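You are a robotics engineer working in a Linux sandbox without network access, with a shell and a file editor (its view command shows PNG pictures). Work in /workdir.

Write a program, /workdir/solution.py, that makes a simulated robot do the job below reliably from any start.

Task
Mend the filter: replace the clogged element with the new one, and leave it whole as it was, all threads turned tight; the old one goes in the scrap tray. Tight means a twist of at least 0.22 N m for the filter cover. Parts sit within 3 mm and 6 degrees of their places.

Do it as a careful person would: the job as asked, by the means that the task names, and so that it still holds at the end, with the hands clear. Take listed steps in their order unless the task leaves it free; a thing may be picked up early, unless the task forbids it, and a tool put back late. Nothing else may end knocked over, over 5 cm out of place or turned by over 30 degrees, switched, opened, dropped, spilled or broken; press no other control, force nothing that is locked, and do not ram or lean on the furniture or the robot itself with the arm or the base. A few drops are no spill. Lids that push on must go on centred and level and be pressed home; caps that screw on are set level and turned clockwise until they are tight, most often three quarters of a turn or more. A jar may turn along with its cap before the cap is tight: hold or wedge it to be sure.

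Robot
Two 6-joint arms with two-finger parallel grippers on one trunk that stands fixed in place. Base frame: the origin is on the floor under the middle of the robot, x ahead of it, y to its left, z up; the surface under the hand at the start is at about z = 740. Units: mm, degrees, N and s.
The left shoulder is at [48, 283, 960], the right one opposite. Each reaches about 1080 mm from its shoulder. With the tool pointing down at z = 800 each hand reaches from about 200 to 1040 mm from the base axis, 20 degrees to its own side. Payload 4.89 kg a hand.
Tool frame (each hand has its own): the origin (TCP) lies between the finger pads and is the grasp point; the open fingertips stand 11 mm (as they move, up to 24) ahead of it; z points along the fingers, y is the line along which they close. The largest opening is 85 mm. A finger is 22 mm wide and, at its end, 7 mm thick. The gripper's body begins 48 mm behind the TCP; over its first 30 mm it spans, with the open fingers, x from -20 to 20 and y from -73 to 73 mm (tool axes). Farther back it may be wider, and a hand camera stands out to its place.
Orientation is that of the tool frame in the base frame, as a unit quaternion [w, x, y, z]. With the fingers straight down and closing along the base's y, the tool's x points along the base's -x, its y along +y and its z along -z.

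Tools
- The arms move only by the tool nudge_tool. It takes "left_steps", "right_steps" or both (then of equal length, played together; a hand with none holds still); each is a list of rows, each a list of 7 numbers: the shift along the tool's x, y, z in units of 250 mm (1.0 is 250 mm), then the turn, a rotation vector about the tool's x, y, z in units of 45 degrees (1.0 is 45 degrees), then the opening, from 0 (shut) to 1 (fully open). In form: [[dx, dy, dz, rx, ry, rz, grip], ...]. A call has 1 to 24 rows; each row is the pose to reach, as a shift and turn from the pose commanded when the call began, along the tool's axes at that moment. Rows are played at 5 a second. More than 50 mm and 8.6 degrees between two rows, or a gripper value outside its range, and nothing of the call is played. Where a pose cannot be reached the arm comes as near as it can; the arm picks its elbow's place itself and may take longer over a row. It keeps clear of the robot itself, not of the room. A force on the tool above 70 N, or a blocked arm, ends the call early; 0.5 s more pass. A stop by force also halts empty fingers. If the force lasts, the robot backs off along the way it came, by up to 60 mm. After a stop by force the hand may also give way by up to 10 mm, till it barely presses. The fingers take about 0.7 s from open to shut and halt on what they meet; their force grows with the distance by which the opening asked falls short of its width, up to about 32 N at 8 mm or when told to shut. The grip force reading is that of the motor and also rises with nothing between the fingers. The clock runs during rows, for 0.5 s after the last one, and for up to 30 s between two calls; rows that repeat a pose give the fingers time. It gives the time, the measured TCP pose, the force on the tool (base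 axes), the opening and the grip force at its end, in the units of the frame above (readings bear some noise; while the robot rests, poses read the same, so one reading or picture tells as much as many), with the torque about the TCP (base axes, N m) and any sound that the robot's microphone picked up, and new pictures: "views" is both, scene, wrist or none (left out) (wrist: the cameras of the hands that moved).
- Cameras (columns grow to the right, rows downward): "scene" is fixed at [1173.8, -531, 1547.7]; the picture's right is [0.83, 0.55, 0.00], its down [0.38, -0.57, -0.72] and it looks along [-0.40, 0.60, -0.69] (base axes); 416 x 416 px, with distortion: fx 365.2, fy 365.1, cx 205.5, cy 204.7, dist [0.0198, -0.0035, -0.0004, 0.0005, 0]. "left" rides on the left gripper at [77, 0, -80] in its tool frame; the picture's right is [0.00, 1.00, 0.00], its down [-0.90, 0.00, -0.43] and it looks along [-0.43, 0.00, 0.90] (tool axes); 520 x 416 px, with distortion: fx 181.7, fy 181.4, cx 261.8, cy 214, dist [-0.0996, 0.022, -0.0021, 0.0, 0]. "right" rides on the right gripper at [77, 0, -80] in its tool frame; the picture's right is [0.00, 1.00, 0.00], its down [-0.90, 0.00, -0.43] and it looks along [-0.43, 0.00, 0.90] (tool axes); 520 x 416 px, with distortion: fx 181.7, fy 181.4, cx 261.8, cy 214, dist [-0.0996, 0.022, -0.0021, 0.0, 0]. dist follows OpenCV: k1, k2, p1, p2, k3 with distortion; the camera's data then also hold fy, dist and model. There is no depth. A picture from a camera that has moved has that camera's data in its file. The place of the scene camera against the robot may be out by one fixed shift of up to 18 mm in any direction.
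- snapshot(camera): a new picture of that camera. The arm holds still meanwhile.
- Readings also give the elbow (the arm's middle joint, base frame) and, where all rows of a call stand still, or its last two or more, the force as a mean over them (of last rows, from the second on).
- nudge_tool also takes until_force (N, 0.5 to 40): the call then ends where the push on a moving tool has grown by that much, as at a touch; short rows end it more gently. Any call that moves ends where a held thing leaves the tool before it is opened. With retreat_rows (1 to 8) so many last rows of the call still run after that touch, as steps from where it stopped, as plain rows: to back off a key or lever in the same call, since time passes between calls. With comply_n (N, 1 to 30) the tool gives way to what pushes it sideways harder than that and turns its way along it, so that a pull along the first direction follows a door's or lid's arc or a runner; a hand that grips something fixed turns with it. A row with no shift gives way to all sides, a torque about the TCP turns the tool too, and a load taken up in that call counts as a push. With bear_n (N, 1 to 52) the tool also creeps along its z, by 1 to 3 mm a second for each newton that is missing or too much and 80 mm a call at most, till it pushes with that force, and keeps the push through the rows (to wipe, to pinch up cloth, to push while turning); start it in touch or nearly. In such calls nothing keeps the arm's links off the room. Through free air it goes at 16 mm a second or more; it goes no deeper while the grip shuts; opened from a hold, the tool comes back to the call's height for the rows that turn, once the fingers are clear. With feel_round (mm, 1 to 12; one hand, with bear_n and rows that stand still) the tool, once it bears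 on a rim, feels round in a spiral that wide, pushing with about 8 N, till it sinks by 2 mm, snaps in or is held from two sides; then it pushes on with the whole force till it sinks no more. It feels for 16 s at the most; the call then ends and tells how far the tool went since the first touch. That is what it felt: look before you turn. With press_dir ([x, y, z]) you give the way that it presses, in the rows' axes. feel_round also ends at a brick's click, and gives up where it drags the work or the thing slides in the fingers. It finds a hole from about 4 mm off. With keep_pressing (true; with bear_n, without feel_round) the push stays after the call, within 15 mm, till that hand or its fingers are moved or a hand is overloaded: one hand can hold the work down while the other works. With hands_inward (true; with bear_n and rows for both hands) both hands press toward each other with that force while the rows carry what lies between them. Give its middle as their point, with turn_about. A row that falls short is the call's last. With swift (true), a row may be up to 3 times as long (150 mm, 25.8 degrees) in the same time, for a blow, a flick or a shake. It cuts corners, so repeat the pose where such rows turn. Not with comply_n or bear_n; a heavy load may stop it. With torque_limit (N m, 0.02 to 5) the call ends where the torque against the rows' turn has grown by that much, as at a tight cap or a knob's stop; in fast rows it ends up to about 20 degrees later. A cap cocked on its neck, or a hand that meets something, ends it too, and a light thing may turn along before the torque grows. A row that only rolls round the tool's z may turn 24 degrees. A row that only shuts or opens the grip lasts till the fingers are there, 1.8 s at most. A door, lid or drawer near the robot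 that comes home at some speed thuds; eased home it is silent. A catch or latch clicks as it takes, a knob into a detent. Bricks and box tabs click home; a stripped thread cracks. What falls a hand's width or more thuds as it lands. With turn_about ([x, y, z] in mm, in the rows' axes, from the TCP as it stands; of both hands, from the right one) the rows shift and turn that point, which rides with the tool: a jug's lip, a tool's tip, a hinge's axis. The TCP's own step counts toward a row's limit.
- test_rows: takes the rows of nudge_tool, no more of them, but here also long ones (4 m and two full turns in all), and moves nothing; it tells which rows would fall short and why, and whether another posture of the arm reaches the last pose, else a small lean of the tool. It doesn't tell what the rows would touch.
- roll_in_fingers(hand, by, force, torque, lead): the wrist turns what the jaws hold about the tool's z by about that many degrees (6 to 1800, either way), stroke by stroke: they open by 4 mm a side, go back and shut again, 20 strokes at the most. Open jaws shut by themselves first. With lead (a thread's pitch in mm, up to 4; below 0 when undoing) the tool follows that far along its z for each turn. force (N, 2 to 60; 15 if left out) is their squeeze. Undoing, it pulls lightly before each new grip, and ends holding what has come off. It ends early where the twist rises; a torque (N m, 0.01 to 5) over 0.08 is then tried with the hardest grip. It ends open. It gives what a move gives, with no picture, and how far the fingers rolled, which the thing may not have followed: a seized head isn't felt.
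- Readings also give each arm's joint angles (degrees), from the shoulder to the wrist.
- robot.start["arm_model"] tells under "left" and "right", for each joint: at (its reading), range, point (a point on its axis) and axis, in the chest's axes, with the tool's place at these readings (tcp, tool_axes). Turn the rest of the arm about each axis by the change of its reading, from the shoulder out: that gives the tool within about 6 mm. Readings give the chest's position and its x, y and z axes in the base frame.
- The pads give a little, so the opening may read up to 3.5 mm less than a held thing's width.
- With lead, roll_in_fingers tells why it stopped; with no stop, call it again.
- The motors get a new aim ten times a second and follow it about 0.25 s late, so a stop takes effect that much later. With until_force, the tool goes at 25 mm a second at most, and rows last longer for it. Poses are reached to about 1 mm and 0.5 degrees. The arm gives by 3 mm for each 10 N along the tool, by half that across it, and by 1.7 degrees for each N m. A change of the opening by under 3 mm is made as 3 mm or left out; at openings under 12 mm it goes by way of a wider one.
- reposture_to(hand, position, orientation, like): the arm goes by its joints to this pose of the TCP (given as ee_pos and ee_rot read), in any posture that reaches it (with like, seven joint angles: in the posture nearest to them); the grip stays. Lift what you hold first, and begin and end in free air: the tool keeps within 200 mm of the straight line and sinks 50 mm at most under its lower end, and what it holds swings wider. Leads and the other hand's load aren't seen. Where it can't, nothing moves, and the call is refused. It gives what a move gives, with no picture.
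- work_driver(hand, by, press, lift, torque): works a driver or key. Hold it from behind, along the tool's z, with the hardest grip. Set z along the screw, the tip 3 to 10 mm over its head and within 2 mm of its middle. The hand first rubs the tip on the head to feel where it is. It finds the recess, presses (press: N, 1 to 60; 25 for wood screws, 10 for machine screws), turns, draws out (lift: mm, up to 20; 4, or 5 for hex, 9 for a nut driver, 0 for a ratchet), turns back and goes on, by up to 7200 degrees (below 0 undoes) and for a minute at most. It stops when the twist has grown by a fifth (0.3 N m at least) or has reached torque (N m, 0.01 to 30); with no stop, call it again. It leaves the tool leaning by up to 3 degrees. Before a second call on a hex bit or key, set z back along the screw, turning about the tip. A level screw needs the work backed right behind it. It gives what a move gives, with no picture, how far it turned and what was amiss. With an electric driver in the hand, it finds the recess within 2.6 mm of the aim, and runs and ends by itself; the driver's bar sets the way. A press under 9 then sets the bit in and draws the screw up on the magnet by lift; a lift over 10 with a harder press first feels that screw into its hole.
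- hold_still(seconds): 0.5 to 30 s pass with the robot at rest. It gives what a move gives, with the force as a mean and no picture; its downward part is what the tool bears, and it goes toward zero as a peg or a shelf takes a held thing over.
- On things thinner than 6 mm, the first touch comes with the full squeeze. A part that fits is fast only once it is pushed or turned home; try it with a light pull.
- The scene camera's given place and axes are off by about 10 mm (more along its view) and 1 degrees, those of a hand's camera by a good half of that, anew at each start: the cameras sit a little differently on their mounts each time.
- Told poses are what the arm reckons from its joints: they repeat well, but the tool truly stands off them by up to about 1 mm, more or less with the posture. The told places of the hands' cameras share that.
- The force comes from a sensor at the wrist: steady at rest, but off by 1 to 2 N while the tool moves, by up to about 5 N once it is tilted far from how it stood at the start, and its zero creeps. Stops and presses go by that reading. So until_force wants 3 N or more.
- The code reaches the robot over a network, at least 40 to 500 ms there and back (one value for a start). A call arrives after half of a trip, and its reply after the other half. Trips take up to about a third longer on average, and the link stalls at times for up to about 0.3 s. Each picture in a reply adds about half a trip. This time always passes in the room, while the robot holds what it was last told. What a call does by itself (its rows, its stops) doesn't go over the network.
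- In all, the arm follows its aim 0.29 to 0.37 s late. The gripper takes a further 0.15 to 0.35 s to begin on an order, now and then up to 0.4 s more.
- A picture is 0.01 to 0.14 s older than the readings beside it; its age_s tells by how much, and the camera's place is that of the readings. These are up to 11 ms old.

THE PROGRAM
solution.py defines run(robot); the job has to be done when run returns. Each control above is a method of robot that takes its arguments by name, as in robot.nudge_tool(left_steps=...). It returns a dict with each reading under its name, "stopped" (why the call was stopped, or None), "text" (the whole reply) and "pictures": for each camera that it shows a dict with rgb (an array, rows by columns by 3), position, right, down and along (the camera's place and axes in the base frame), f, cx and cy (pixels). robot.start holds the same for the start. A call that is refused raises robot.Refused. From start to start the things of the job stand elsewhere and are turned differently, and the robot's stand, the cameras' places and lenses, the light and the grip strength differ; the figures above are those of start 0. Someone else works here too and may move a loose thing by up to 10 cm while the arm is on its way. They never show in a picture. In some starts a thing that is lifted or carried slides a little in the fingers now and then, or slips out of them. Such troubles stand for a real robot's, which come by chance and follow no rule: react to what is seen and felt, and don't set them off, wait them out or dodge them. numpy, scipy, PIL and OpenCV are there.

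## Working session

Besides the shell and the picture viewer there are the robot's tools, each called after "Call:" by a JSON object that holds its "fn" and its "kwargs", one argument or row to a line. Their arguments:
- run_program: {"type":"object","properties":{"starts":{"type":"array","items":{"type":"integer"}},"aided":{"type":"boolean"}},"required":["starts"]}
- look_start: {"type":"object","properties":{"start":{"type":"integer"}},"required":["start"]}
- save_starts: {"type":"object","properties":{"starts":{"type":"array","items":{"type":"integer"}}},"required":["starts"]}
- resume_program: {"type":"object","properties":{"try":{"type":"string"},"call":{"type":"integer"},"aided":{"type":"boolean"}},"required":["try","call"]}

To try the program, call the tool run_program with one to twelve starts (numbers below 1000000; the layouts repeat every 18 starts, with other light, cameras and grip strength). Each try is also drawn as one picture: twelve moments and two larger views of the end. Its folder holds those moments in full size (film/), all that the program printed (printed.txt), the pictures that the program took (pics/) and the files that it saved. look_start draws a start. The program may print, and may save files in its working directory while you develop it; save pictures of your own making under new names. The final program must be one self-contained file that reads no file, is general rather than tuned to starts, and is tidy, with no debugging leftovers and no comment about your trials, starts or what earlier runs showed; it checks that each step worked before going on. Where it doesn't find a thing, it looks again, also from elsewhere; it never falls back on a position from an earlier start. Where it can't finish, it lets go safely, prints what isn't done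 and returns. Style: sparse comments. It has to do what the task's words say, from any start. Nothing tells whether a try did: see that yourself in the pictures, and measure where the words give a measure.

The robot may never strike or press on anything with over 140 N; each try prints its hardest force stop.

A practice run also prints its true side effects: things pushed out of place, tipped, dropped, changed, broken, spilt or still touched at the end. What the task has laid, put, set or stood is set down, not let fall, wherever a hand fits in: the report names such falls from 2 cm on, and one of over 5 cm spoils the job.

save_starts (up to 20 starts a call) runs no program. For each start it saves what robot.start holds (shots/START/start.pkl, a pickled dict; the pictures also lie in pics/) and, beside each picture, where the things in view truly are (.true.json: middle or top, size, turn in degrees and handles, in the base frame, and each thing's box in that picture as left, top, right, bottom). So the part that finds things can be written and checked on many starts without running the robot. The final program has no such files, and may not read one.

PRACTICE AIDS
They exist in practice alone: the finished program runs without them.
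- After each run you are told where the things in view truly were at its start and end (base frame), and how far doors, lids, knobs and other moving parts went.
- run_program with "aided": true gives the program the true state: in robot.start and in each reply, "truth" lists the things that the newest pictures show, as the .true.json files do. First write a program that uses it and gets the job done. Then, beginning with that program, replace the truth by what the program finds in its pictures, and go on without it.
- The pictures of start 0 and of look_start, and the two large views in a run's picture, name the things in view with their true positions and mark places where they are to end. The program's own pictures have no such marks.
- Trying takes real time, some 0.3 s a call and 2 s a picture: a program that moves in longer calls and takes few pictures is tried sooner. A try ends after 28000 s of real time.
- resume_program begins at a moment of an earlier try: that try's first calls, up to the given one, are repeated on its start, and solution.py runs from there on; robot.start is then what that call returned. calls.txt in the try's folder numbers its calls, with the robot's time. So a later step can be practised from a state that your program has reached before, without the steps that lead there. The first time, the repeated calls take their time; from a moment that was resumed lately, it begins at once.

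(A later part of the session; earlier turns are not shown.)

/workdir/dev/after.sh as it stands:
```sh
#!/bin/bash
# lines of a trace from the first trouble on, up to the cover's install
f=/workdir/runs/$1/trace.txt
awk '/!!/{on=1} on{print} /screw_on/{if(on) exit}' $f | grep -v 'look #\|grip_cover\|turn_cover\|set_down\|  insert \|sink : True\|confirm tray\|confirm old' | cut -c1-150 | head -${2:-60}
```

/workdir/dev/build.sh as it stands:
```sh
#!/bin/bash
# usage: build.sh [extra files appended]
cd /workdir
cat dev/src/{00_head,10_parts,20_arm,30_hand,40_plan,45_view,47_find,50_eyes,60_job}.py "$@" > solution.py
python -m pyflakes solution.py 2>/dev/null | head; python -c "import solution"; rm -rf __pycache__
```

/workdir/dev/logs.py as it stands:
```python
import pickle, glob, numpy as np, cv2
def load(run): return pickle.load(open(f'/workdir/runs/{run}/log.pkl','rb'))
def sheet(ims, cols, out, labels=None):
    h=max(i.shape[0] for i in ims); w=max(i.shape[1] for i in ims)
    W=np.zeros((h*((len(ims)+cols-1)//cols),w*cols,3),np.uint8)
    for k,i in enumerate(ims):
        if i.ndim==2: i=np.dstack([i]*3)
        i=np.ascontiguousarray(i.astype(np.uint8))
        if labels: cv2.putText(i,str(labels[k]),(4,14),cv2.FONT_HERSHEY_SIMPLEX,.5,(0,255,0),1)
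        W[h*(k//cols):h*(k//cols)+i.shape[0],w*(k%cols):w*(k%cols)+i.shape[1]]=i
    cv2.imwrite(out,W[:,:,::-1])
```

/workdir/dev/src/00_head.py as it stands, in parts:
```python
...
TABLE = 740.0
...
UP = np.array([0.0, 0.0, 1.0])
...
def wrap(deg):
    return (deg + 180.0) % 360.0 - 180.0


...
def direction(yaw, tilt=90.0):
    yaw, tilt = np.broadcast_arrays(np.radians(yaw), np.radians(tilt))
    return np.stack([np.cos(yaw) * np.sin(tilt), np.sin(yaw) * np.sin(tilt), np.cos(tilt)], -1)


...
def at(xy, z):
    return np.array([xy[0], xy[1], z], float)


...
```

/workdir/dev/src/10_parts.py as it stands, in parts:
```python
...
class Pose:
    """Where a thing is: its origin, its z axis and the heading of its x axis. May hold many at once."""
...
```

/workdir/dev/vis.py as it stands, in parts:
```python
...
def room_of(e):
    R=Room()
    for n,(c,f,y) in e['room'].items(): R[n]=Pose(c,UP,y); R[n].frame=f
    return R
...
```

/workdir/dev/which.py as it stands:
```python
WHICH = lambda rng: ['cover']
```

Call:
{"fn": "run_program", "kwargs": {
  "starts": [1,2,5,6,8,10,12,15],
  "aided": true
}}

```text
start 1: the program ran to its end; ended at 755 s after 420 calls; force stops 0; side effects: none; picture: runs/028_start1/film.png
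truly, at the start (base frame, mm): new element middle [697.0, 156.0, 780.0], turned 52.0 degrees; filter cover middle [770.0, 10.0, 848.0], turned 90.0 degrees; scrap tray top [760.0, -240.0, 744.0], turned 92.0 degrees; leaflet middle [496.0, -91.0, 873.0], turned 98.0 degrees; scrap tray middle [760.0, -240.0, 756.0], turned 92.0 degrees; wipes carton middle [430.0, 480.0, 795.0], turned 84.0 degrees
truly, at the end (base frame, mm): new element middle [770.0, 10.0, 806.0], turned 41.0 degrees; filter cover middle [770.0, 10.0, 848.0], turned 1.0 degrees; clogged element middle [760.0, -240.0, 784.0], turned 88.0 degrees; scrap tray top [760.0, -240.0, 744.0], turned 92.0 degrees; wipes carton middle [430.0, 480.0, 795.0], turned 84.0 degrees
{'cover': 364.2119262736036}
pics 54 cpu 30 [' Dropped  [655.   12.9 890.7  25.4   0.4]']

start 2: the program ran to its end; ended at 868 s after 424 calls; force stops 0; side effects: none; picture: runs/028_start2/film.png
truly, at the start (base frame, mm): new element middle [842.0, 217.0, 780.0], turned 123.0 degrees; filter cover middle [820.0, 60.0, 848.0], turned 90.0 degrees; scrap tray top [810.0, -190.0, 744.0], turned 92.0 degrees; leaflet middle [599.0, -70.0, 873.0], turned 95.0 degrees; wipes carton middle [480.0, 530.0, 795.0], turned 84.0 degrees
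truly, at the end (base frame, mm): filter cover middle [820.0, 60.0, 848.0], turned -165.0 degrees; clogged element middle [806.0, -190.0, 784.0], turned 89.0 degrees; scrap tray top [810.0, -190.0, 744.0], turned 92.0 degrees; wipes carton middle [480.0, 530.0, 795.0], turned 84.0 degrees
{'cover': 411.9036762899739}
pics 54 cpu 27 [' Dropped  [746.9 182.8 851.3  -8.    0.3]']

start 5: the program ran to its end; ended at 867 s after 436 calls; force stops 0; side effects: none; picture: runs/028_start5/film.png
truly, at the start (base frame, mm): new element middle [720.0, 142.0, 780.0], turned -91.0 degrees; filter cover middle [820.0, 60.0, 848.0], turned 90.0 degrees; scrap tray top [810.0, -190.0, 744.0], turned 92.0 degrees; leaflet middle [539.0, -16.0, 873.0], turned 98.0 degrees; wipes carton middle [480.0, 530.0, 795.0], turned 84.0 degrees; scrap tray middle [810.0, -190.0, 756.0], turned 92.0 degrees
truly, at the end (base frame, mm): filter cover middle [820.0, 60.0, 848.0], turned 92.0 degrees; clogged element middle [807.0, -191.0, 784.0], turned 90.0 degrees; scrap tray top [810.0, -190.0, 744.0], turned 92.0 degrees
{'cover': 401.9547452275382}
pics 54 cpu 29 [' Dropped  [824.6 209.8 842.5  -3.9  -0.1]']

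start 6: the program ran to its end; ended at 1053 s after 524 calls; force stops 0; side effects: none; picture: runs/028_start6/film.png
truly, at the start (base frame, mm): new element middle [666.0, 224.0, 780.0], turned -142.0 degrees; filter cover middle [770.0, 60.0, 848.0], turned 90.0 degrees; scrap tray top [760.0, -190.0, 744.0], turned 92.0 degrees; leaflet middle [477.0, 13.0, 873.0], turned 91.0 degrees; wipes carton middle [430.0, 530.0, 795.0], turned 84.0 degrees; scrap tray middle [760.0, -190.0, 756.0], turned 92.0 degrees
truly, at the end (base frame, mm): filter cover middle [770.0, 60.0, 848.0], turned 105.0 degrees; clogged element middle [757.0, -190.0, 784.0], turned 88.0 degrees; scrap tray top [760.0, -190.0, 744.0], turned 92.0 degrees; wipes carton middle [430.0, 530.0, 795.0], turned 84.0 degrees
{'cover': 102.50701375898996}
pics 69 cpu 38 [' Dropped  [729.5  43.8 962.9 -16.9  -0.1]', ' Dropped  [697.4 165.9 882.8  -9.6  -0. ]']

start 8: the program ran to its end; ended at 514 s after 269 calls; force stops 0; side effects: rf cover on the floor; picture: runs/028_start8/film.png
truly, at the start (base frame, mm): new element middle [768.0, 177.0, 780.0], turned -173.0 degrees; filter cover middle [770.0, 60.0, 848.0], turned 90.0 degrees; scrap tray top [760.0, -190.0, 744.0], turned 92.0 degrees; leaflet middle [489.0, 46.0, 873.0], turned 87.0 degrees; wipes carton middle [430.0, 530.0, 795.0], turned 84.0 degrees; scrap tray middle [760.0, -190.0, 756.0], turned 92.0 degrees
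truly, at the end (base frame, mm): new element middle [768.0, 177.0, 780.0], turned -173.0 degrees; bypass valve middle [770.0, 60.0, 851.0], turned 90.0 degrees; hold-down spring middle [770.0, 60.0, 867.0], turned 90.0 degrees; clogged element middle [770.0, 60.0, 806.0], turned 90.0 degrees; scrap tray top [760.0, -190.0, 744.0], turned 92.0 degrees; wipes carton middle [430.0, 530.0, 795.0], turned 84.0 degrees
{'cover': 241.9332503490779}
Not done (cannot find the cover). Not in place: the old element, the new element, the valve, the spring, the cover.
pics 56 cpu 24 [' Dropped  [881.8  86.9 854.7 -14.3  -0.2]', ' Astray cannot find the cover [ 247.9   55.3  869.1 -163.6  ']

start 10: the program ran to its end; ended at 763 s after 383 calls; force stops 0; side effects: none; picture: runs/028_start10/film.png
truly, at the start (base frame, mm): new element middle [998.0, 264.0, 780.0], turned 110.0 degrees; filter cover middle [820.0, 60.0, 848.0], turned 90.0 degrees; scrap tray top [810.0, -190.0, 744.0], turned 92.0 degrees; leaflet middle [582.0, 72.0, 873.0], turned 101.0 degrees; scrap tray middle [810.0, -190.0, 756.0], turned 92.0 degrees; wipes carton middle [480.0, 530.0, 795.0], turned 84.0 degrees
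truly, at the end (base frame, mm): new element middle [820.0, 60.0, 806.0], turned 99.0 degrees; bypass valve middle [820.0, 60.0, 851.0], turned 96.0 degrees; hold-down spring middle [820.0, 60.0, 867.0], turned 96.0 degrees; filter cover middle [1174.0, 549.0, 770.0], turned -36.0 degrees; clogged element middle [806.0, -191.0, 784.0], turned 89.0 degrees; scrap tray top [810.0, -190.0, 744.0], turned 92.0 degrees; wipes carton middle [480.0, 530.0, 795.0], turned 84.0 degrees
{'cover': 645.591713106065}
Not done (cannot reach the cover). Not in place: the cover.
pics 56 cpu 34 [' Dropped  [828.7  73.9 964.3 -11.2   0.5]', ' Astray cannot reach the cover [ 806.6 -191.   854.8    7.1 ']

start 12: the program ran to its end; ended at 974 s after 544 calls; force stops 0; side effects: none; picture: runs/028_start12/film.png
truly, at the start (base frame, mm): new element middle [736.0, 169.0, 780.0], turned -80.0 degrees; filter cover middle [770.0, 10.0, 848.0], turned 90.0 degrees; scrap tray top [760.0, -240.0, 744.0], turned 92.0 degrees; leaflet middle [504.0, 68.0, 873.0], turned 80.0 degrees; scrap tray middle [760.0, -240.0, 756.0], turned 92.0 degrees
truly, at the end (base frame, mm): filter cover middle [770.0, 10.0, 848.0], turned 51.0 degrees; clogged element middle [757.0, -240.0, 784.0], turned 94.0 degrees; scrap tray top [760.0, -240.0, 744.0], turned 92.0 degrees
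{'cover': 287.2083790759342}
pics 76 cpu 40 [' Dropped  [860.1 159.9 841.5  -8.9   0.2]', ' Dropped  [ 761.  -205.   878.5    5.     0. ]']

start 15: the program ran to its end; ended at 963 s after 518 calls; force stops 0; side effects: none; picture: runs/028_start15/film.png
truly, at the start (base frame, mm): new element middle [906.0, -54.0, 780.0], turned 119.0 degrees; filter cover middle [770.0, -40.0, 848.0], turned 90.0 degrees; scrap tray top [760.0, -290.0, 744.0], turned 92.0 degrees; leaflet middle [502.0, -91.0, 873.0], turned 103.0 degrees; wipes carton middle [430.0, 430.0, 795.0], turned 84.0 degrees
truly, at the end (base frame, mm): filter cover middle [770.0, -40.0, 848.0], turned -10.0 degrees; clogged element middle [759.0, -290.0, 784.0], turned 91.0 degrees; scrap tray top [760.0, -290.0, 744.0], turned 92.0 degrees; wipes carton middle [430.0, 430.0, 795.0], turned 84.0 degrees
{'cover': 518.9735063005719}
pics 72 cpu 39 [' Dropped  [769.4 -39.4 894.2   3.7   0.1]', ' Dropped  [768.1  42.8 923.4  28.7   0.3]']
```

```bash
cd /workdir && echo "WHICH = lambda rng: ['valve', 'spring']" > dev/which.py && dev/build.sh dev/trace.py dev/stress.py dev/which.py && tail -1 solution.py; dev/after.sh 028_start10 40; dev/after.sh 028_start8 12
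```

```text
WHICH = lambda rng: ['valve', 'spring']
  630   !! Dropped  [828.7  73.9 964.3 -11.2   0.5]
  630 recover 
  630   let_go 
  635 search ['cover']
  635   spot cover none 
  641   spot cover none 
  649   spot cover none 
  653   spot cover none 
  659   spot cover none 
  664   spot cover none 
  671   spot cover none 
  675   spot cover none 
  683   spot cover: [1171.6  555.8  769.5] t90 h-113 off [-2.4  6.8 -0.5] true t90 0.94 0.42
  683   examine cover
  699     spot cover: [1177.   554.1  769.5] t90 h-131 off [ 3.   5.1 -0.5] true t90 0.84 0.55
  699     spot cover: [1178.   553.9  769.5] t90 h-129 off [ 4.   4.9 -0.5] true t90 0.91 0.75
  704     cover: [1185.4  562.4  762.1] t101 h-126 off [11.4 13.4 -7.9] true t90
  704 check 
  724     confirm valve: valve: [820.1  59.5 851.6] t0 off [ 0.1 -0.5  0.6] true t0 q 0.97 0.39 rider 0.47
  724 check 
  747 install cover
  747   bring_near cover
  747     roll_out cover
  747       !! Astray cannot reach the cover [ 806.6 -191.   854.8    7.1    0.2]
  240     !! Dropped  [881.8  86.9 854.7 -14.3  -0.2]
  240 recover 
  240   let_go 
  245 search ['cover']
  245   spot cover none 
  252   spot cover none 
  257   spot cover none 
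  260   spot cover none 
  266   spot cover none 
  275   spot cover none 
  280   spot cover none 
  289   spot cover none 
```

Call:
{"fn": "run_program", "kwargs": {
  "starts": [0,3,7,9,11,13,16,17],
  "aided": true
}}

```text
start 0: the program ran to its end; ended at 850 s after 448 calls; force stops 0; side effects: none; picture: runs/029_start0/film.png
truly, at the start (base frame, mm): new element middle [900.0, 211.0, 780.0], turned 64.0 degrees; filter cover middle [870.0, 60.0, 848.0], turned 90.0 degrees; scrap tray top [860.0, -190.0, 744.0], turned 92.0 degrees; leaflet middle [639.0, 26.0, 873.0], turned 87.0 degrees; wipes carton middle [530.0, 530.0, 795.0], turned 84.0 degrees
truly, at the end (base frame, mm): filter cover middle [870.0, 60.0, 848.0], turned 6.0 degrees; clogged element middle [860.0, -186.0, 784.0], turned 90.0 degrees; scrap tray top [860.0, -190.0, 744.0], turned 92.0 degrees; wipes carton middle [530.0, 530.0, 795.0], turned 84.0 degrees
{'valve': 261.28624388284936, 'spring': 87.80030902490867}
pics 54 cpu 27 [' Dropped  [807.9 210.6 783.1 -50.6  -0. ]']

start 3: the program ran to its end; ended at 1879 s after 796 calls; force stops 0; side effects: none; picture: runs/029_start3/film.png
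truly, at the start (base frame, mm): new element middle [1000.0, 140.0, 780.0], turned -19.0 degrees; filter cover middle [870.0, 60.0, 848.0], turned 90.0 degrees; scrap tray top [860.0, -190.0, 744.0], turned 92.0 degrees; leaflet middle [622.0, 156.0, 873.0], turned 104.0 degrees; wipes carton middle [530.0, 530.0, 795.0], turned 84.0 degrees; scrap tray middle [860.0, -190.0, 756.0], turned 92.0 degrees
truly, at the end (base frame, mm): filter cover middle [870.0, 60.0, 848.0], turned 71.0 degrees; clogged element middle [861.0, -190.0, 784.0], turned 74.0 degrees; scrap tray top [860.0, -190.0, 744.0], turned 92.0 degrees; wipes carton middle [530.0, 530.0, 795.0], turned 84.0 degrees; leaflet middle [636.0, 212.0, 873.0], turned 97.0 degrees
{'valve': 201.76379139002887, 'spring': 166.4037742756661}
pics 115 cpu 65 [' Bumped stopped in row 19 (left hand): the arm was blocked (', ' Bumped stopped in row 19 (left hand): the arm was blocked (', ' Changed  [867.7  59.6 917.5  22.4   9.8]', ' Dropped  [ 724.9 -100.6  867.1   15.7   10.2]', ' Dropped  [ 681.  -164.1  803.5 -131.9    5.9]']

start 7: the program ran to its end; ended at 1201 s after 544 calls; force stops 0; side effects: none; picture: runs/029_start7/film.png
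truly, at the start (base frame, mm): new element middle [896.0, 22.0, 780.0], turned -92.0 degrees; filter cover middle [820.0, -90.0, 848.0], turned 90.0 degrees; scrap tray top [810.0, -340.0, 744.0], turned 92.0 degrees; leaflet middle [551.0, -158.0, 873.0], turned 81.0 degrees; wipes carton middle [480.0, 380.0, 795.0], turned 84.0 degrees; scrap tray middle [810.0, -340.0, 756.0], turned 92.0 degrees
truly, at the end (base frame, mm): new element middle [820.0, -90.0, 806.0], turned -88.0 degrees; filter cover middle [820.0, -90.0, 848.0], turned 4.0 degrees; clogged element middle [807.0, -340.0, 784.0], turned 87.0 degrees; scrap tray top [810.0, -340.0, 744.0], turned 92.0 degrees; wipes carton middle [480.0, 380.0, 795.0], turned 84.0 degrees; leaflet middle [551.0, -158.0, 873.0], turned 81.0 degrees
{'valve': 203.59815808571605, 'spring': 58.03031851861118}
pics 77 cpu 49 [' Dropped  [893.5  20.6 865.   19.4  10.3]', ' Dropped  [902.8 -31.1 873.2  39.6  10.1]', ' Dropped  [ 730.9 -210.9  782.9    6.4    0.2]']

start 9: the program ran to its end; ended at 889 s after 397 calls; force stops 0; side effects: none; picture: runs/029_start9/film.png
truly, at the start (base frame, mm): new element middle [804.0, 163.0, 780.0], turned 162.0 degrees; filter cover middle [820.0, -40.0, 848.0], turned 90.0 degrees; scrap tray top [810.0, -290.0, 744.0], turned 92.0 degrees; leaflet middle [567.0, -87.0, 873.0], turned 80.0 degrees; wipes carton middle [480.0, 430.0, 795.0], turned 84.0 degrees; scrap tray middle [810.0, -290.0, 756.0], turned 92.0 degrees
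truly, at the end (base frame, mm): new element middle [820.0, -41.0, 806.0], turned 146.0 degrees; bypass valve middle [819.0, -41.0, 851.0], turned 89.0 degrees; hold-down spring middle [819.0, -40.0, 867.0], turned 89.0 degrees; filter cover middle [820.0, -40.0, 848.0], turned 3.0 degrees; clogged element middle [809.0, -291.0, 784.0], turned 88.0 degrees; scrap tray top [810.0, -290.0, 744.0], turned 92.0 degrees; wipes carton middle [480.0, 430.0, 795.0], turned 84.0 degrees
{'valve': 554.0997609285184, 'spring': 141.47636746793458}
pics 45 cpu 27 []

start 11: the program ran to its end; ended at 878 s after 433 calls; force stops 0; side effects: none; picture: runs/029_start11/film.png
truly, at the start (base frame, mm): new element middle [833.0, 176.0, 780.0], turned 69.0 degrees; filter cover middle [820.0, 60.0, 848.0], turned 90.0 degrees; scrap tray top [810.0, -190.0, 744.0], turned 92.0 degrees; leaflet middle [538.0, 114.0, 873.0], turned 84.0 degrees; wipes carton middle [480.0, 530.0, 795.0], turned 84.0 degrees
truly, at the end (base frame, mm): filter cover middle [820.0, 60.0, 848.0], turned 8.0 degrees; clogged element middle [806.0, -190.0, 784.0], turned 90.0 degrees; scrap tray top [810.0, -190.0, 744.0], turned 92.0 degrees; wipes carton middle [480.0, 530.0, 795.0], turned 84.0 degrees
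{'valve': 284.79386987467586, 'spring': 193.57930853714853}
pics 54 cpu 31 [' Dropped  [715.4 -34.8 809.3 -26.8  -0.1]']

start 13: the program ran to its end; ended at 766 s after 398 calls; force stops 0; side effects: none; picture: runs/029_start13/film.png
truly, at the start (base frame, mm): new element middle [904.0, 234.0, 780.0], turned -88.0 degrees; filter cover middle [870.0, 60.0, 848.0], turned 90.0 degrees; scrap tray top [860.0, -190.0, 744.0], turned 92.0 degrees; wipes carton middle [530.0, 530.0, 795.0], turned 84.0 degrees; leaflet middle [602.0, 60.0, 873.0], turned 89.0 degrees
truly, at the end (base frame, mm): filter cover middle [870.0, 60.0, 848.0], turned 12.0 degrees; clogged element middle [856.0, -190.0, 784.0], turned 90.0 degrees; scrap tray top [860.0, -190.0, 744.0], turned 92.0 degrees; wipes carton middle [530.0, 530.0, 795.0], turned 84.0 degrees
{'valve': 557.8400397992519, 'spring': 124.37414716626745}
pics 42 cpu 22 []

start 16: the program ran to its end; ended at 2503 s after 1149 calls; force stops 0; side effects: none; picture: runs/029_start16/film.png
truly, at the start (base frame, mm): new element middle [918.0, 178.0, 780.0], turned -8.0 degrees; filter cover middle [820.0, 10.0, 848.0], turned 90.0 degrees; scrap tray top [810.0, -240.0, 744.0], turned 92.0 degrees; scrap tray middle [810.0, -240.0, 756.0], turned 92.0 degrees; leaflet middle [528.0, -80.0, 873.0], turned 91.0 degrees; wipes carton middle [480.0, 480.0, 795.0], turned 84.0 degrees
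truly, at the end (base frame, mm): filter cover middle [820.0, 10.0, 848.0], turned 96.0 degrees; clogged element middle [809.0, -239.0, 784.0], turned 88.0 degrees; scrap tray top [810.0, -240.0, 744.0], turned 92.0 degrees
{'valve': 406.95900767730154, 'spring': 134.27104421423874}
pics 195 cpu 356 [' Dropped  [812.9  45.8 892.6 -17.4   0.3]', ' Bumped a finger met something on the way down to the valve ', ' Bumped a finger met something on the way down to the valve ', ' Bumped a finger met something on the way down to the valve ', ' Bumped a finger met something on the way down to the valve ', ' Bumped a finger met something on the way down to the valve ', ' Bumped a finger met something on the way down to the spring', ' Dropped  [ 708.9  167.7  787.2 -133.7   30.2]']

start 17: the program ran to its end; ended at 799 s after 422 calls; force stops 0; side effects: none; picture: runs/029_start17/film.png
truly, at the start (base frame, mm): new element middle [812.0, 352.0, 780.0], turned -100.0 degrees; filter cover middle [870.0, 110.0, 848.0], turned 90.0 degrees; scrap tray top [860.0, -140.0, 744.0], turned 92.0 degrees; wipes carton middle [530.0, 580.0, 795.0], turned 84.0 degrees; leaflet middle [641.0, 170.0, 873.0], turned 89.0 degrees; scrap tray middle [860.0, -140.0, 756.0], turned 92.0 degrees
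truly, at the end (base frame, mm): filter cover middle [870.0, 110.0, 848.0], turned 8.0 degrees; clogged element middle [856.0, -139.0, 784.0], turned 92.0 degrees; scrap tray top [860.0, -140.0, 744.0], turned 92.0 degrees; wipes carton middle [530.0, 580.0, 795.0], turned 84.0 degrees
{'valve': 26.963298103114518, 'spring': 139.0068948730389}
pics 50 cpu 28 [' Dropped  [866.5 132.3 896.8 -23.    0.7]']
```

```bash
cd /workdir && sed -n 1,75p runs/029_start3/trace.txt | cut -c1-220; grep -n "blocked" runs/029_start3/calls.txt | cut -c1-300; cat runs/029_start3/printed.txt | cut -c1-300
```

```text
    3 survey 
    3   search ['leaflet', 'filter']
   10     look #0 left [ 792.9   69.8 1121.4  -15.9   15. ]
   10     spot leaflet: [685.8 -83.2 740. ] t0 0.67 0.47
   10     spot filter: [875.5  59.5 740. ] t0 0.75 0.93
   10   calibrate 
   20     look #1 right [ 836.9   41.2 1053.7   22.    15. ]
   29     look #2 right [ 870.9   52.7  913.8 -127.7  -15.2]
   38     look #3 right [869.   56.  913.9  22.1  14.8]
   46     look #4 right [863.4  68.9 911.9 142.1 -30.1]
   46     right mount [-0.3 -4.1  4.1  0.  -0.5 -0.3] yaw 89.8 cover: [870.1  60.7 848. ] t0 off [0.1 0.7 0. ] true t0 leaflet [685.8 -83.2 740. ] 58
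   46   calibrate 
   61     look #5 left [ 828.5   74.3 1055.2  -14.9   15.2]
   69     look #6 left [867.8  68.3 914.1 105.1 -14.9]
   75     look #7 left [862.7  63.5 913.3 -15.5  15.2]
   82     look #8 left [ 864.4   55.4  914.  -135.2  -14.8]
   82     left mount [-3.8 -5.2  0.8  0.   0.3  0.1] yaw 89.8 cover: [870.4  60.8 848. ] t0 off [0.4 0.8 0. ] true t0 leaflet [685.8 -83.2 740. ] 58
   82   search ['tray']
   82     spot tray: [669.  228.2 740. ] t0 off [-191.   418.2  -16. ] true t0 0.43 0.70
   82   search ['new element']
   82     spot new element: [1000.3  140.1  780.1] t0 off [0.3 0.1 0.1] true t0 0.75 0.65
   82     examine new element
   91       look #9 left [951.9 147.6 963.9  -8.7  15.2]
   98       look #10 left [965.5 228.4 944.7 111.1 -29.6]
   98       spot new element: [999.6 140.9 780.1] t0 off [-0.4  0.9  0.1] true t0 0.81 0.81
   98       spot new element: [999.9 139.2 780.1] t0 off [-0.1 -0.8  0.1] true t0 0.67 0.63
  108       look #11 left [992.4 160.2 841.  111.3 -44.8]
  125       look #12 left [985.1 142.  845.7  -8.9  30. ]
  137       look #13 left [ 985.6  134.6  846.9 -158.7  -29.9]
  137       new element: [1001.8  140.4  780.1] t0 off [1.8 0.4 0.1] true t0
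  137   leaflet [ 605.5 -111.5  740. ] 30 true [715.6 179.3 873. ]104.0 tray: [669.  228.2 740. ] t0 off [-191.   418.2  -16. ] true t0
  137 unscrew 
  154     grip_cover : w 58.8 force [ 0.5 -0.1  2.6] at [ 870.3   60.4  870.8 -150.5   -0.2]
  162     turn_cover : -270 False f [ 0.1 -0.3  0.4] T -0.07
  180     grip_cover : w 58.8 force [-0.1 -0.   0.1] at [ 870.4   60.1  870.2 -150.5   -0.1]
  189     turn_cover : -270 False f [-0.6 -0.2  0.2] T -0.06
  204     grip_cover : w 58.8 force [ 0.4 -0.2  2.7] at [ 870.9   60.8  871.  -149.7    0.1]
  213     turn_cover : -269 False f [-0.4 -4.9  2.2] T -0.06
  232     grip_cover : w 58.8 force [-0.3  0.2 -0. ] at [ 870.4   60.7  870.4 -150.8   -0.1]
  240     turn_cover : -270 False f [-3.5  2.2  0.2] T -0.04
  256     grip_cover : w 58.8 force [ 0.6 -0.2  2.3] at [ 870.7   60.7  871.2 -150.2    0.2]
  265     turn_cover : -270 False f [-1.1 -2.7 -0.6] T 0.00
  271 bring_near cover
  271   take cover left pick [870.4  60.8 873.3 -30.2   0. ] place [ 600.4 -239.2  796.4  -41.6    0. ] tilt 0.0 cost 251
  280     look #14 left [870.3  61.3 939.6 -30.1  -0.1]
  280       confirm cover: cover: [869.8  60.6 854. ] t0 off [-0.2  0.6  0. ] true t0 q 0.70 0.90
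  294       look #15 left [869.9  61.  873.5 -30.    0.4]
  294       note_grip cover: held [-0.   0.2 19.5] pitch -0.4 w 58.8 true [-0.5 -0.8 19.5] t0
  298   set_down  left pick [870.4  60.8 873.3 -30.2   0. ] place [ 600.4 -239.2  796.4  -41.6    0. ] tilt 0.0 cost 251
  328     !! Bumped stopped in row 19 (left hand): the arm was blocked (forearm on something outside); the commanded pose is now the measured one [ 608.5 -247.3  824.2  -41.9    2.2]
  328 recover stopped in row 19 (left hand): the arm was blocked (forearm on something outside); the commanded pose is now the measured one
  328   put_aside 
  328     set_down  left pick [870.4  60.8 873.3 -30.2   0. ] place [ 600.2 -239.3  796.6  -41.6    0.4] tilt 0 cost 251
  337       !! Bumped stopped in row 19 (left hand): the arm was blocked (forearm on something outside); the commanded pose is now the measured one [ 605.7 -244.   814.1  -41.2    2.3]
  337   let_go 
  347 look #16 left [ 608.9 -246.4  866.8  -41.2    2.4]
  347 search ['cover']
  347   spot cover: [ 658.  -276.7  769.5] t90 h-32 off [ 1.  -0.7 -0.5] true t90 0.97 1.09
  347   examine cover
  351     look #17 left [ 620.6 -243.6  953.1  -40.7   15.1]
  357     look #18 left [ 667.2 -229.   953.    78.8  -15.2]
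  357     spot cover: [ 656.9 -276.3  769.5] t90 h149 off [-0.1 -0.3 -0.5] true t90 0.95 1.07
  357     spot cover: [ 656.  -276.1  769.5] t90 h146 off [-1.  -0.1 -0.5] true t90 0.96 1.06
  367     look #19 left [ 658.5 -268.2  828.1   79.2  -14.8]
  375     look #20 left [ 651.  -271.7  832.4  -41.2   15.1]
  384     look #21 left [ 649.4 -278.5  827.9 -161.   -14.7]
  384     cover: [ 656.5 -275.4  769.5] t90 h147 off [-0.5  0.6 -0.5] true t90
  384 bring_near valve
  384   take valve right pick [866.9  59.3 872.6  22.5  10. ] place [ 567.2 -271.3  774.6   31.9   10. ] tilt 0.0 cost 454
  411     look #22 right [867.7  59.6 917.5  22.4   9.8]
  411       confirm valve: valve: [870.5  60.7 851. ] t0 off [ 0.5  0.7 -0. ] true t0 q 0.98 0.41 rider 0.62
  411     spot tray: [ 859.2 -184.9  740. ] t0 off [ -0.8   5.1 -16. ] true t0 0.78 0.63
  411     !! Changed  [867.7  59.6 917.5  22.4   9.8]
  411 bring_near valve
  411   take valve right pick [867.   59.3 872.6  22.5  10. ] place [ 566.6 -269.4  774.6    1.9   10. ] tilt 0.0 cost 459
{'valve': 201.76379139002887, 'spring': 166.4037742756661}
pics 115 cpu 65 [' Bumped stopped in row 19 (left hand): the arm was blocked (', ' Bumped stopped in row 19 (left hand): the arm was blocked (', ' Changed  [867.7  59.6 917.5  22.4   9.8]', ' Dropped  [ 724.9 -100.6  867.1   15.7   10.2]', ' Dropped  [ 681.  -164.1  803.5 -131.9    5.9]']
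```

View /workdir/runs/029_start3/film.png

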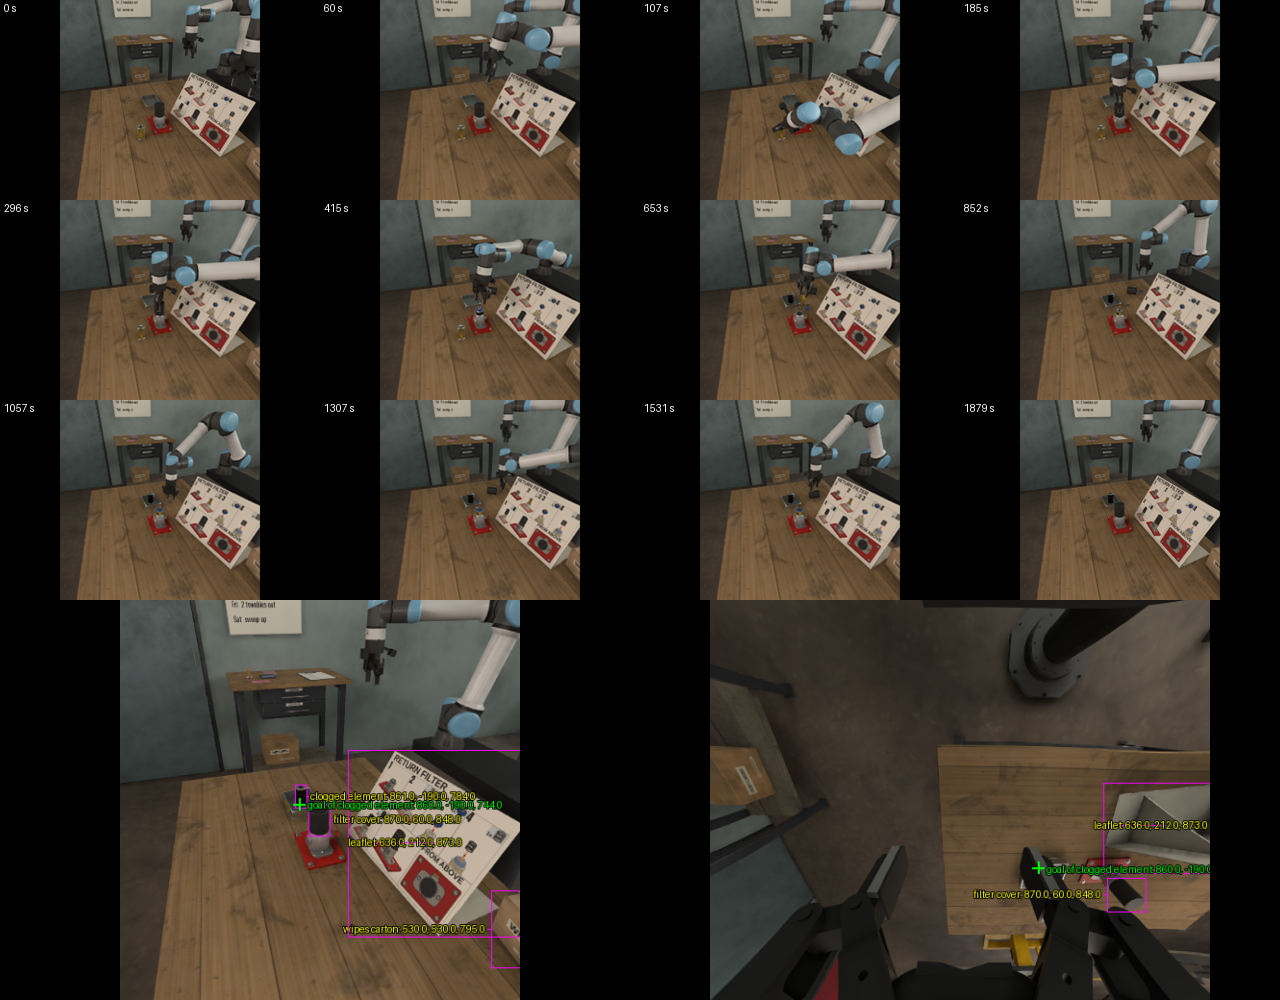

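```bash
cd /workdir && cat dev/vis.py; ls dev; ls runs/029_start3 runs/029_start3/pics | head -30
```

```text
import sys; sys.path.insert(0,'/workdir/dev')
from logs import *
np.set_printoptions(precision=2, suppress=True, linewidth=170)
src=''.join(open(f'/workdir/dev/src/{f}.py').read() for f in '00_head 10_parts 20_arm 30_hand 40_plan 45_view 47_find 50_eyes 60_job'.split())
exec(compile(src,'src','exec'))
TR={'cover': 'filter cover', 'valve': 'bypass valve', 'spring': 'hold-down spring', 'old element': 'clogged element', 'new element': 'new element'}
RUNS=['012_start0','013_start1','016_start2','012_start3','013_start4','016_start5','013_start6','012_start7','016_start8','013_start9','013_start10','016_start11','013_start13','016_start14','013_start15','016_start16','013_start17']
def start_room(D):
    T={}
    for e in D['log'][:9][::-1]: T.update(e['truth'])
    T.update({t['name']:t for t in D['start']['truth']})
    r=Room(); r['filter']=Pose(at(T['filter cover']['centre'],TABLE),UP,90.)
    t=T['scrap tray']; r['tray']=Pose(at(t.get('centre',t.get('top')),TABLE),UP,t['yaw'])
    t=T['leaflet']; r['leaflet']=Pose(at(np.array(t['centre'])-96.5*direction(t['yaw']+90.),TABLE),UP,t['yaw'])
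    r['new element']=Pose(T['new element']['centre']); r['cover']=r.seat('cover',-THREAD)
    return r
def view_of(e,mounts):
    c=e['cam']
    if c=='scene': return View(e['pic'],mounts[c],mounts['top'])
    R=Rotation.from_quat(np.roll(e['reply'][c+'_ee_rot'],-1)).as_matrix()
    tool=Pose(e['reply'][c+'_ee_pos']); tool.frame=R
    return View(e['pic'],mounts[c],mounts['top'],tool,e['reply'][c+'_width'])
def new_mounts(): return dict({c:np.zeros(6) for c in('left','right','scene')},top=Top())
def room_of(e):
    R=Room()
    for n,(c,f,y) in e['room'].items(): R[n]=Pose(c,UP,y); R[n].frame=f
    return R
def replay(D,upto):
    """top and mounts as they were at log entry upto"""
    m=new_mounts()
    for c in('left','right'): m['top'].see(View(D['start']['pictures'][c],m[c],m['top']))
    for e in D['log'][:upto+1]: m[e['cam']][:]=e['mount']; m['top'].see(view_of(e,m))
    return m
def crop(v,centre,size,poses=(),px=240):
    u=v.pixels(np.array(centre,float)); k=size*v.focal[0]/np.linalg.norm(centre-v.eye); sc=px/2/k
    im=cv2.warpAffine(v.picture['rgb'],np.array([[1/sc,0,u[0]-k],[0,1/sc,u[1]-k]]),(px,px),flags=cv2.INTER_CUBIC|cv2.WARP_INVERSE_MAP)
    for n,p in poses:
        for so in THINGS[n].sharp:
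            for q in (v.pixels(p.world(so.edges(p.local(v.eye))[0]))-u+k)*sc:
                if np.abs(q).max()<1e4: cv2.circle(im,(int(q[0]),int(q[1])),0,(255,0,255) if so.look in('hole','brass') else (0,255,0),-1)
    return im
class FakeRobot:
    def __init__(s,start): s.start=start
def job_at(run,i):
    D=load(run); i%=len(D['log']); m=replay(D,i); e=D['log'][i]
    J=Job(FakeRobot(D['start'])); J.reply=e['reply']; J.room=room_of(e); J.top=m['top']
    J.main=min(J.hands,key=lambda h:np.linalg.norm((h.arm.base-J.room['filter'].centre)[:2]))
    return J,D
after.sh
aided.py
aided_run.py
build.sh
drop_run.py
e1.py
e2.py
e3.py
e4.py
e5.py
e6.py
e7.py
e8.py
ed.py
lib0.py
logs.py
mont.py
mounts.pkl
offline.py
old
rect.py
src
stress.py
t_acc.py
t_acc2.py
t_arm.py
t_cal.py
t_coil.py
t_cover.py
t_dims.py
t_fp.py
t_ghost.py
t_looks.py
t_lost.py
t_plan.py
t_plan2.py
t_show.py
t_slide.py
t_slide2.py
t_survey.py
t_top.py
t_track.py
t_track2.py
t_v.py
t_zoom.py
trace.py
vis.py
which.py
runs/029_start3:
calls.txt
film
film.png
log.pkl
pics
printed.txt
solution.py
trace.txt

runs/029_start3/pics:
000_left.json
000_left.png
000_right.json
000_right.png
000_scene.json
000_scene.png
007_left.json
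007_left.png
013_right.json
013_right.png
018_right.json
018_right.png
023_right.json
023_right.png
028_right.json
028_right.png
035_left.json
035_left.png
040_left.json
```

```bash
cd /workdir && cat dev/logs.py; cat > dev/t_leaf.py <<'EOF'
from vis import *
D=load(sys.argv[1])
ims=[D['start']['pictures'][c]['rgb'] for c in ('left','right')]+[D['log'][i]['pic']['rgb'] for i in (0,1,2,5)]
cv2.imwrite('/tmp/a.png',np.vstack([np.hstack(ims[:3]),np.hstack(ims[3:])])[...,::-1])
EOF
cd dev && python t_leaf.py 029_start3
```

```text
import pickle, glob, numpy as np, cv2
def load(run): return pickle.load(open(f'/workdir/runs/{run}/log.pkl','rb'))
def sheet(ims, cols, out, labels=None):
    h=max(i.shape[0] for i in ims); w=max(i.shape[1] for i in ims)
    W=np.zeros((h*((len(ims)+cols-1)//cols),w*cols,3),np.uint8)
    for k,i in enumerate(ims):
        if i.ndim==2: i=np.dstack([i]*3)
        i=np.ascontiguousarray(i.astype(np.uint8))
        if labels: cv2.putText(i,str(labels[k]),(4,14),cv2.FONT_HERSHEY_SIMPLEX,.5,(0,255,0),1)
        W[h*(k//cols):h*(k//cols)+i.shape[0],w*(k%cols):w*(k%cols)+i.shape[1]]=i
    cv2.imwrite(out,W[:,:,::-1])
```

View /tmp/a.png

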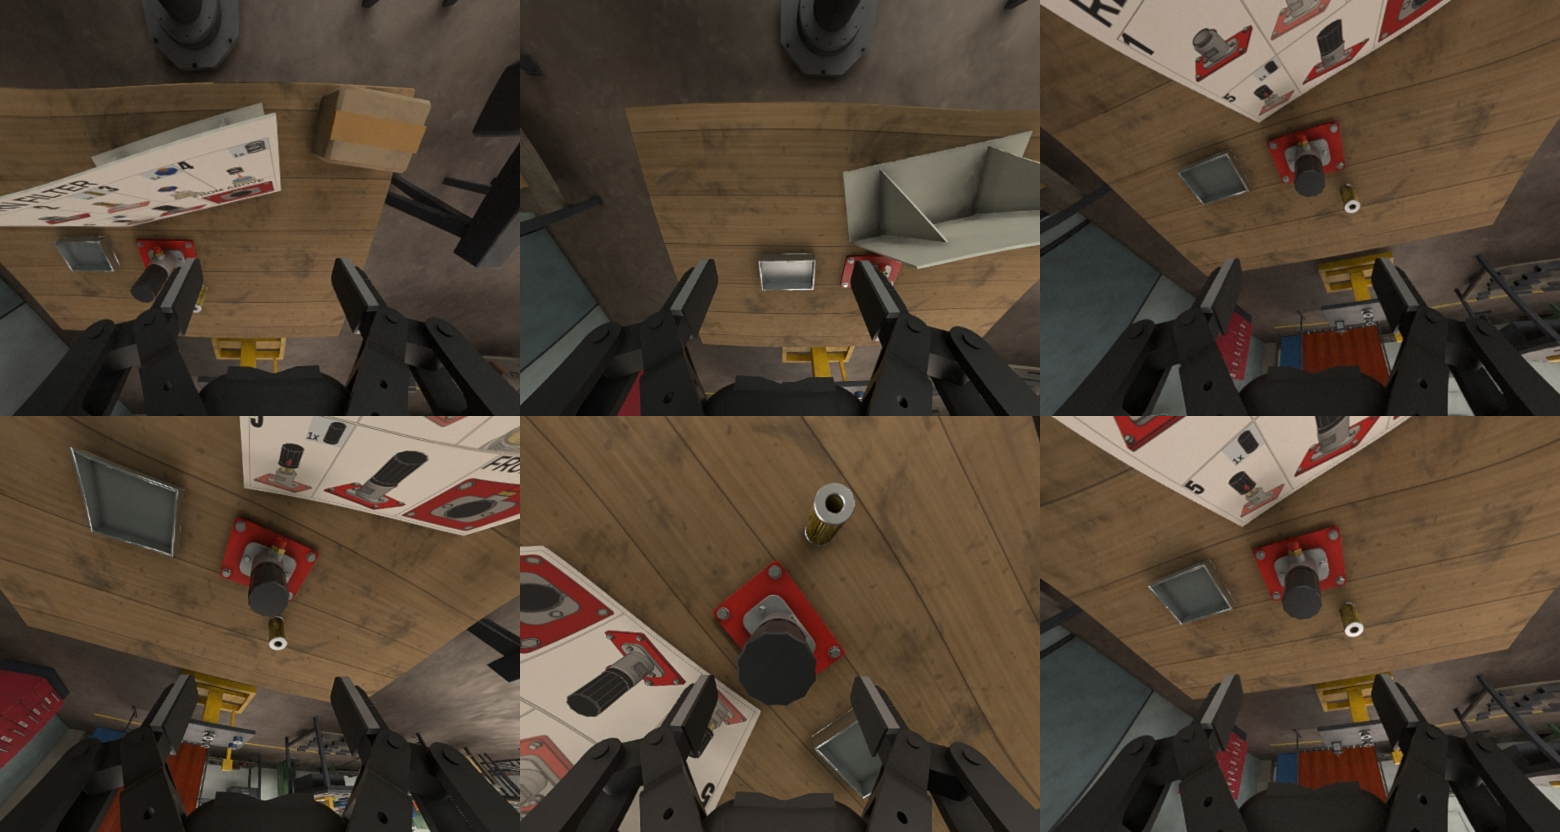

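```bash
cd /workdir/dev && ls ../runs/*/log.pkl | wc -l && cat > t_leaf2.py <<'EOF'
from vis import *
import os,time
def true_leaf(D):
    T={}
    for e in D['log'][:9][::-1]: T.update(e['truth'])
    T.update({t['name']:t for t in D['start'].get('truth',[])})
    t=T['leaflet']; return Pose(at(np.array(t['centre'])-96.5*direction(t['yaw']+90.),TABLE),UP,t['yaw'])
for f in sorted(glob.glob('/workdir/runs/*/log.pkl')):
    run=f.split('/')[-2]
    try:
        D=load(run); t=true_leaf(D)
    except Exception as ex: continue
    L=[e for e in D['log'] if 'room' in e and 'leaflet' in e['room']]
    if not L: continue
    a,b=room_of(L[0])['leaflet'],room_of(L[-1])['leaflet']
    mv={}
    for n in ('leaflet','scrap tray','wipes carton','new element'):
        P=[(e['t'],e['tag'],np.array(e['truth'][n].get('centre',e['truth'][n].get('top')))) for e in D['log'] if n in e['truth']]
        if n=='new element':
            k=[e['t'] for e in D['log'] if 'take new element' in e['tag']]; P=[p for p in P if not k or p[0]<=k[0]]
        if P:
            d=max(np.linalg.norm((p[2]-P[0][2])[:2]) for p in P)
            if d>5: mv[n]=round(d)
    print(run,'first %.0f %.0f'%(np.linalg.norm(a.centre-t.centre),wrap(a.yaw-t.yaw)),'last %.0f %.0f'%(np.linalg.norm(b.centre-t.centre),wrap(b.yaw-t.yaw)),mv or '')
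EOF
python t_leaf2.py | column -c 200
```

```text
100bash: column: command not found
Exception ignored on flushing sys.stdout:
BrokenPipeError: [Errno 32] Broken pipe
```

```bash
cd /workdir/dev && python t_leaf2.py | paste - - - | cut -c1-220
```

```text
017_start0 first 10 -1 last 4 -1 	017_start1 first 11 -1 last 3 -1 	018_start0 first 10 -2 last 3 -0 
018_start1 first 3 3 last 5 0 	018_start3 first 9 -1 last 1 -0 	018_start4 first 13 1 last 1 0 
019_start10 first 15 -4 last 2 -0 {'leaflet': 8}	019_start11 first 8 1 last 2 -1 	019_start2 first 4 -0 last 4 1 
019_start5 first 5 -0 last 0 -1 	019_start6 first 10 0 last 3 -0 	019_start7 first 2 -0 last 2 1 
019_start8 first 7 -2 last 6 -1 	019_start9 first 8 0 last 1 -0 	020_start12 first 10 3 last 3 -1 
020_start13 first 7 0 last 2 1 	020_start14 first 12 -2 last 2 -0 	020_start15 first 9 2 last 2 -0 
020_start16 first 14 -1 last 2 -0 	020_start9 first 13 -2 last 1 -1 	022_start12 first 12 -0 last 2 -0 
022_start13 first 3 0 last 3 0 	022_start16 first 11 -3 last 1 0 	022_start17 first 11 1 last 3 -0 
022_start18 first 9 -0 last 1 0 	022_start21 first 9 -0 last 3 1 	022_start22 first 11 0 last 5 1 
022_start25 first 2 0 last 2 0 	023_start0 first 11 -1 last 3 0 	023_start1 first 2 1 last 3 -0 
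023_start2 first 15 -2 last 4 0 	023_start3 first 3 1 last 4 0 	023_start4 first 16 2 last 8 1 
023_start5 first 5 -0 last 2 -1 	024_start10 first 26 -5 last 2 -1 {'leaflet': 67}	024_start11 first 6 -1 last 2 -0 
024_start6 first 6 1 last 3 0 	024_start7 first 5 -1 last 0 0 	024_start8 first 13 -2 last 2 -1 
024_start9 first 7 -0 last 1 -0 {'leaflet': 28}	026_start10 first 9 -2 last 5 -1 {'leaflet': 9}	026_start12 first 4 2 last 1 -1 
026_start13 first 11 0 last 2 1 	026_start14 first 18 -3 last 4 -0 {'wipes carton': 12}	026_start15 first 4 -1 last 1 0 
026_start9 first 8 -1 last 5 -1 	027_start0 first 6 -1 last 2 0 	027_start10 first 2 -2 last 1 -0 
027_start13 first 4 -0 last 7 0 	027_start14 first 13 -1 last 2 0 	027_start17 first 8 1 last 3 1 
027_start3 first 43 -9 last 2 -1 	027_start4 first 4 1 last 1 1 	027_start7 first 3 1 last 3 -0 
028_start1 first 16 -1 last 3 -0 	028_start10 first 21 -5 last 0 0 	028_start12 first 8 0 last 3 0 
028_start15 first 8 1 last 3 0 	028_start2 first 7 3 last 4 1 	028_start5 first 7 -0 last 4 -0 
028_start6 first 6 0 last 4 -0 	028_start8 first 9 -1 last 2 -0 	029_start0 first 8 -1 last 4 0 
029_start11 first 7 0 last 8 -1 	029_start13 first 15 3 last 2 0 	029_start16 first 13 -0 last 2 0 
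029_start17 first 14 1 last 1 0 	029_start3 first 264 -46 last 311 -74 {'leaflet': 69}	029_start7 first 6 -2 last 1 -0 
029_start9 first 9 -1 last 3 1 		
```

```bash
cd /workdir/dev && cat > t_leaf3.py <<'EOF'
from vis import *
for run in sys.argv[1:]:
    D=load(run); last=None
    for i,e in enumerate(D['log']):
        t=e['truth'].get('leaflet')
        if t:
            c=np.array([*t['centre'],t['yaw']])
            if last is not None and np.abs(c-last[0]).max()>1.5: print(run,last,'->',c,i,round(e['t']),e['tag'])
            last=(c,i,round(e['t']),e['tag'])
EOF
python t_leaf3.py 019_start10 024_start9 026_start10
```

```text
019_start10 (array([582.,  72., 873., 101.]), 14, 223, 'examine new element') -> [590.  71. 873. 100.] 15 233 examine new element
024_start9 (array([567., -87., 873.,  80.]), 68, 1053, 'install cover/bring_near cover/take cover right/note_grip cover') -> [ 546. -105.  873.   88.] 69 1073 examine cover
026_start10 (array([582.,  72., 873., 101.]), 49, 734, 'check') -> [588.  65. 873. 101.] 70 1148 check
```

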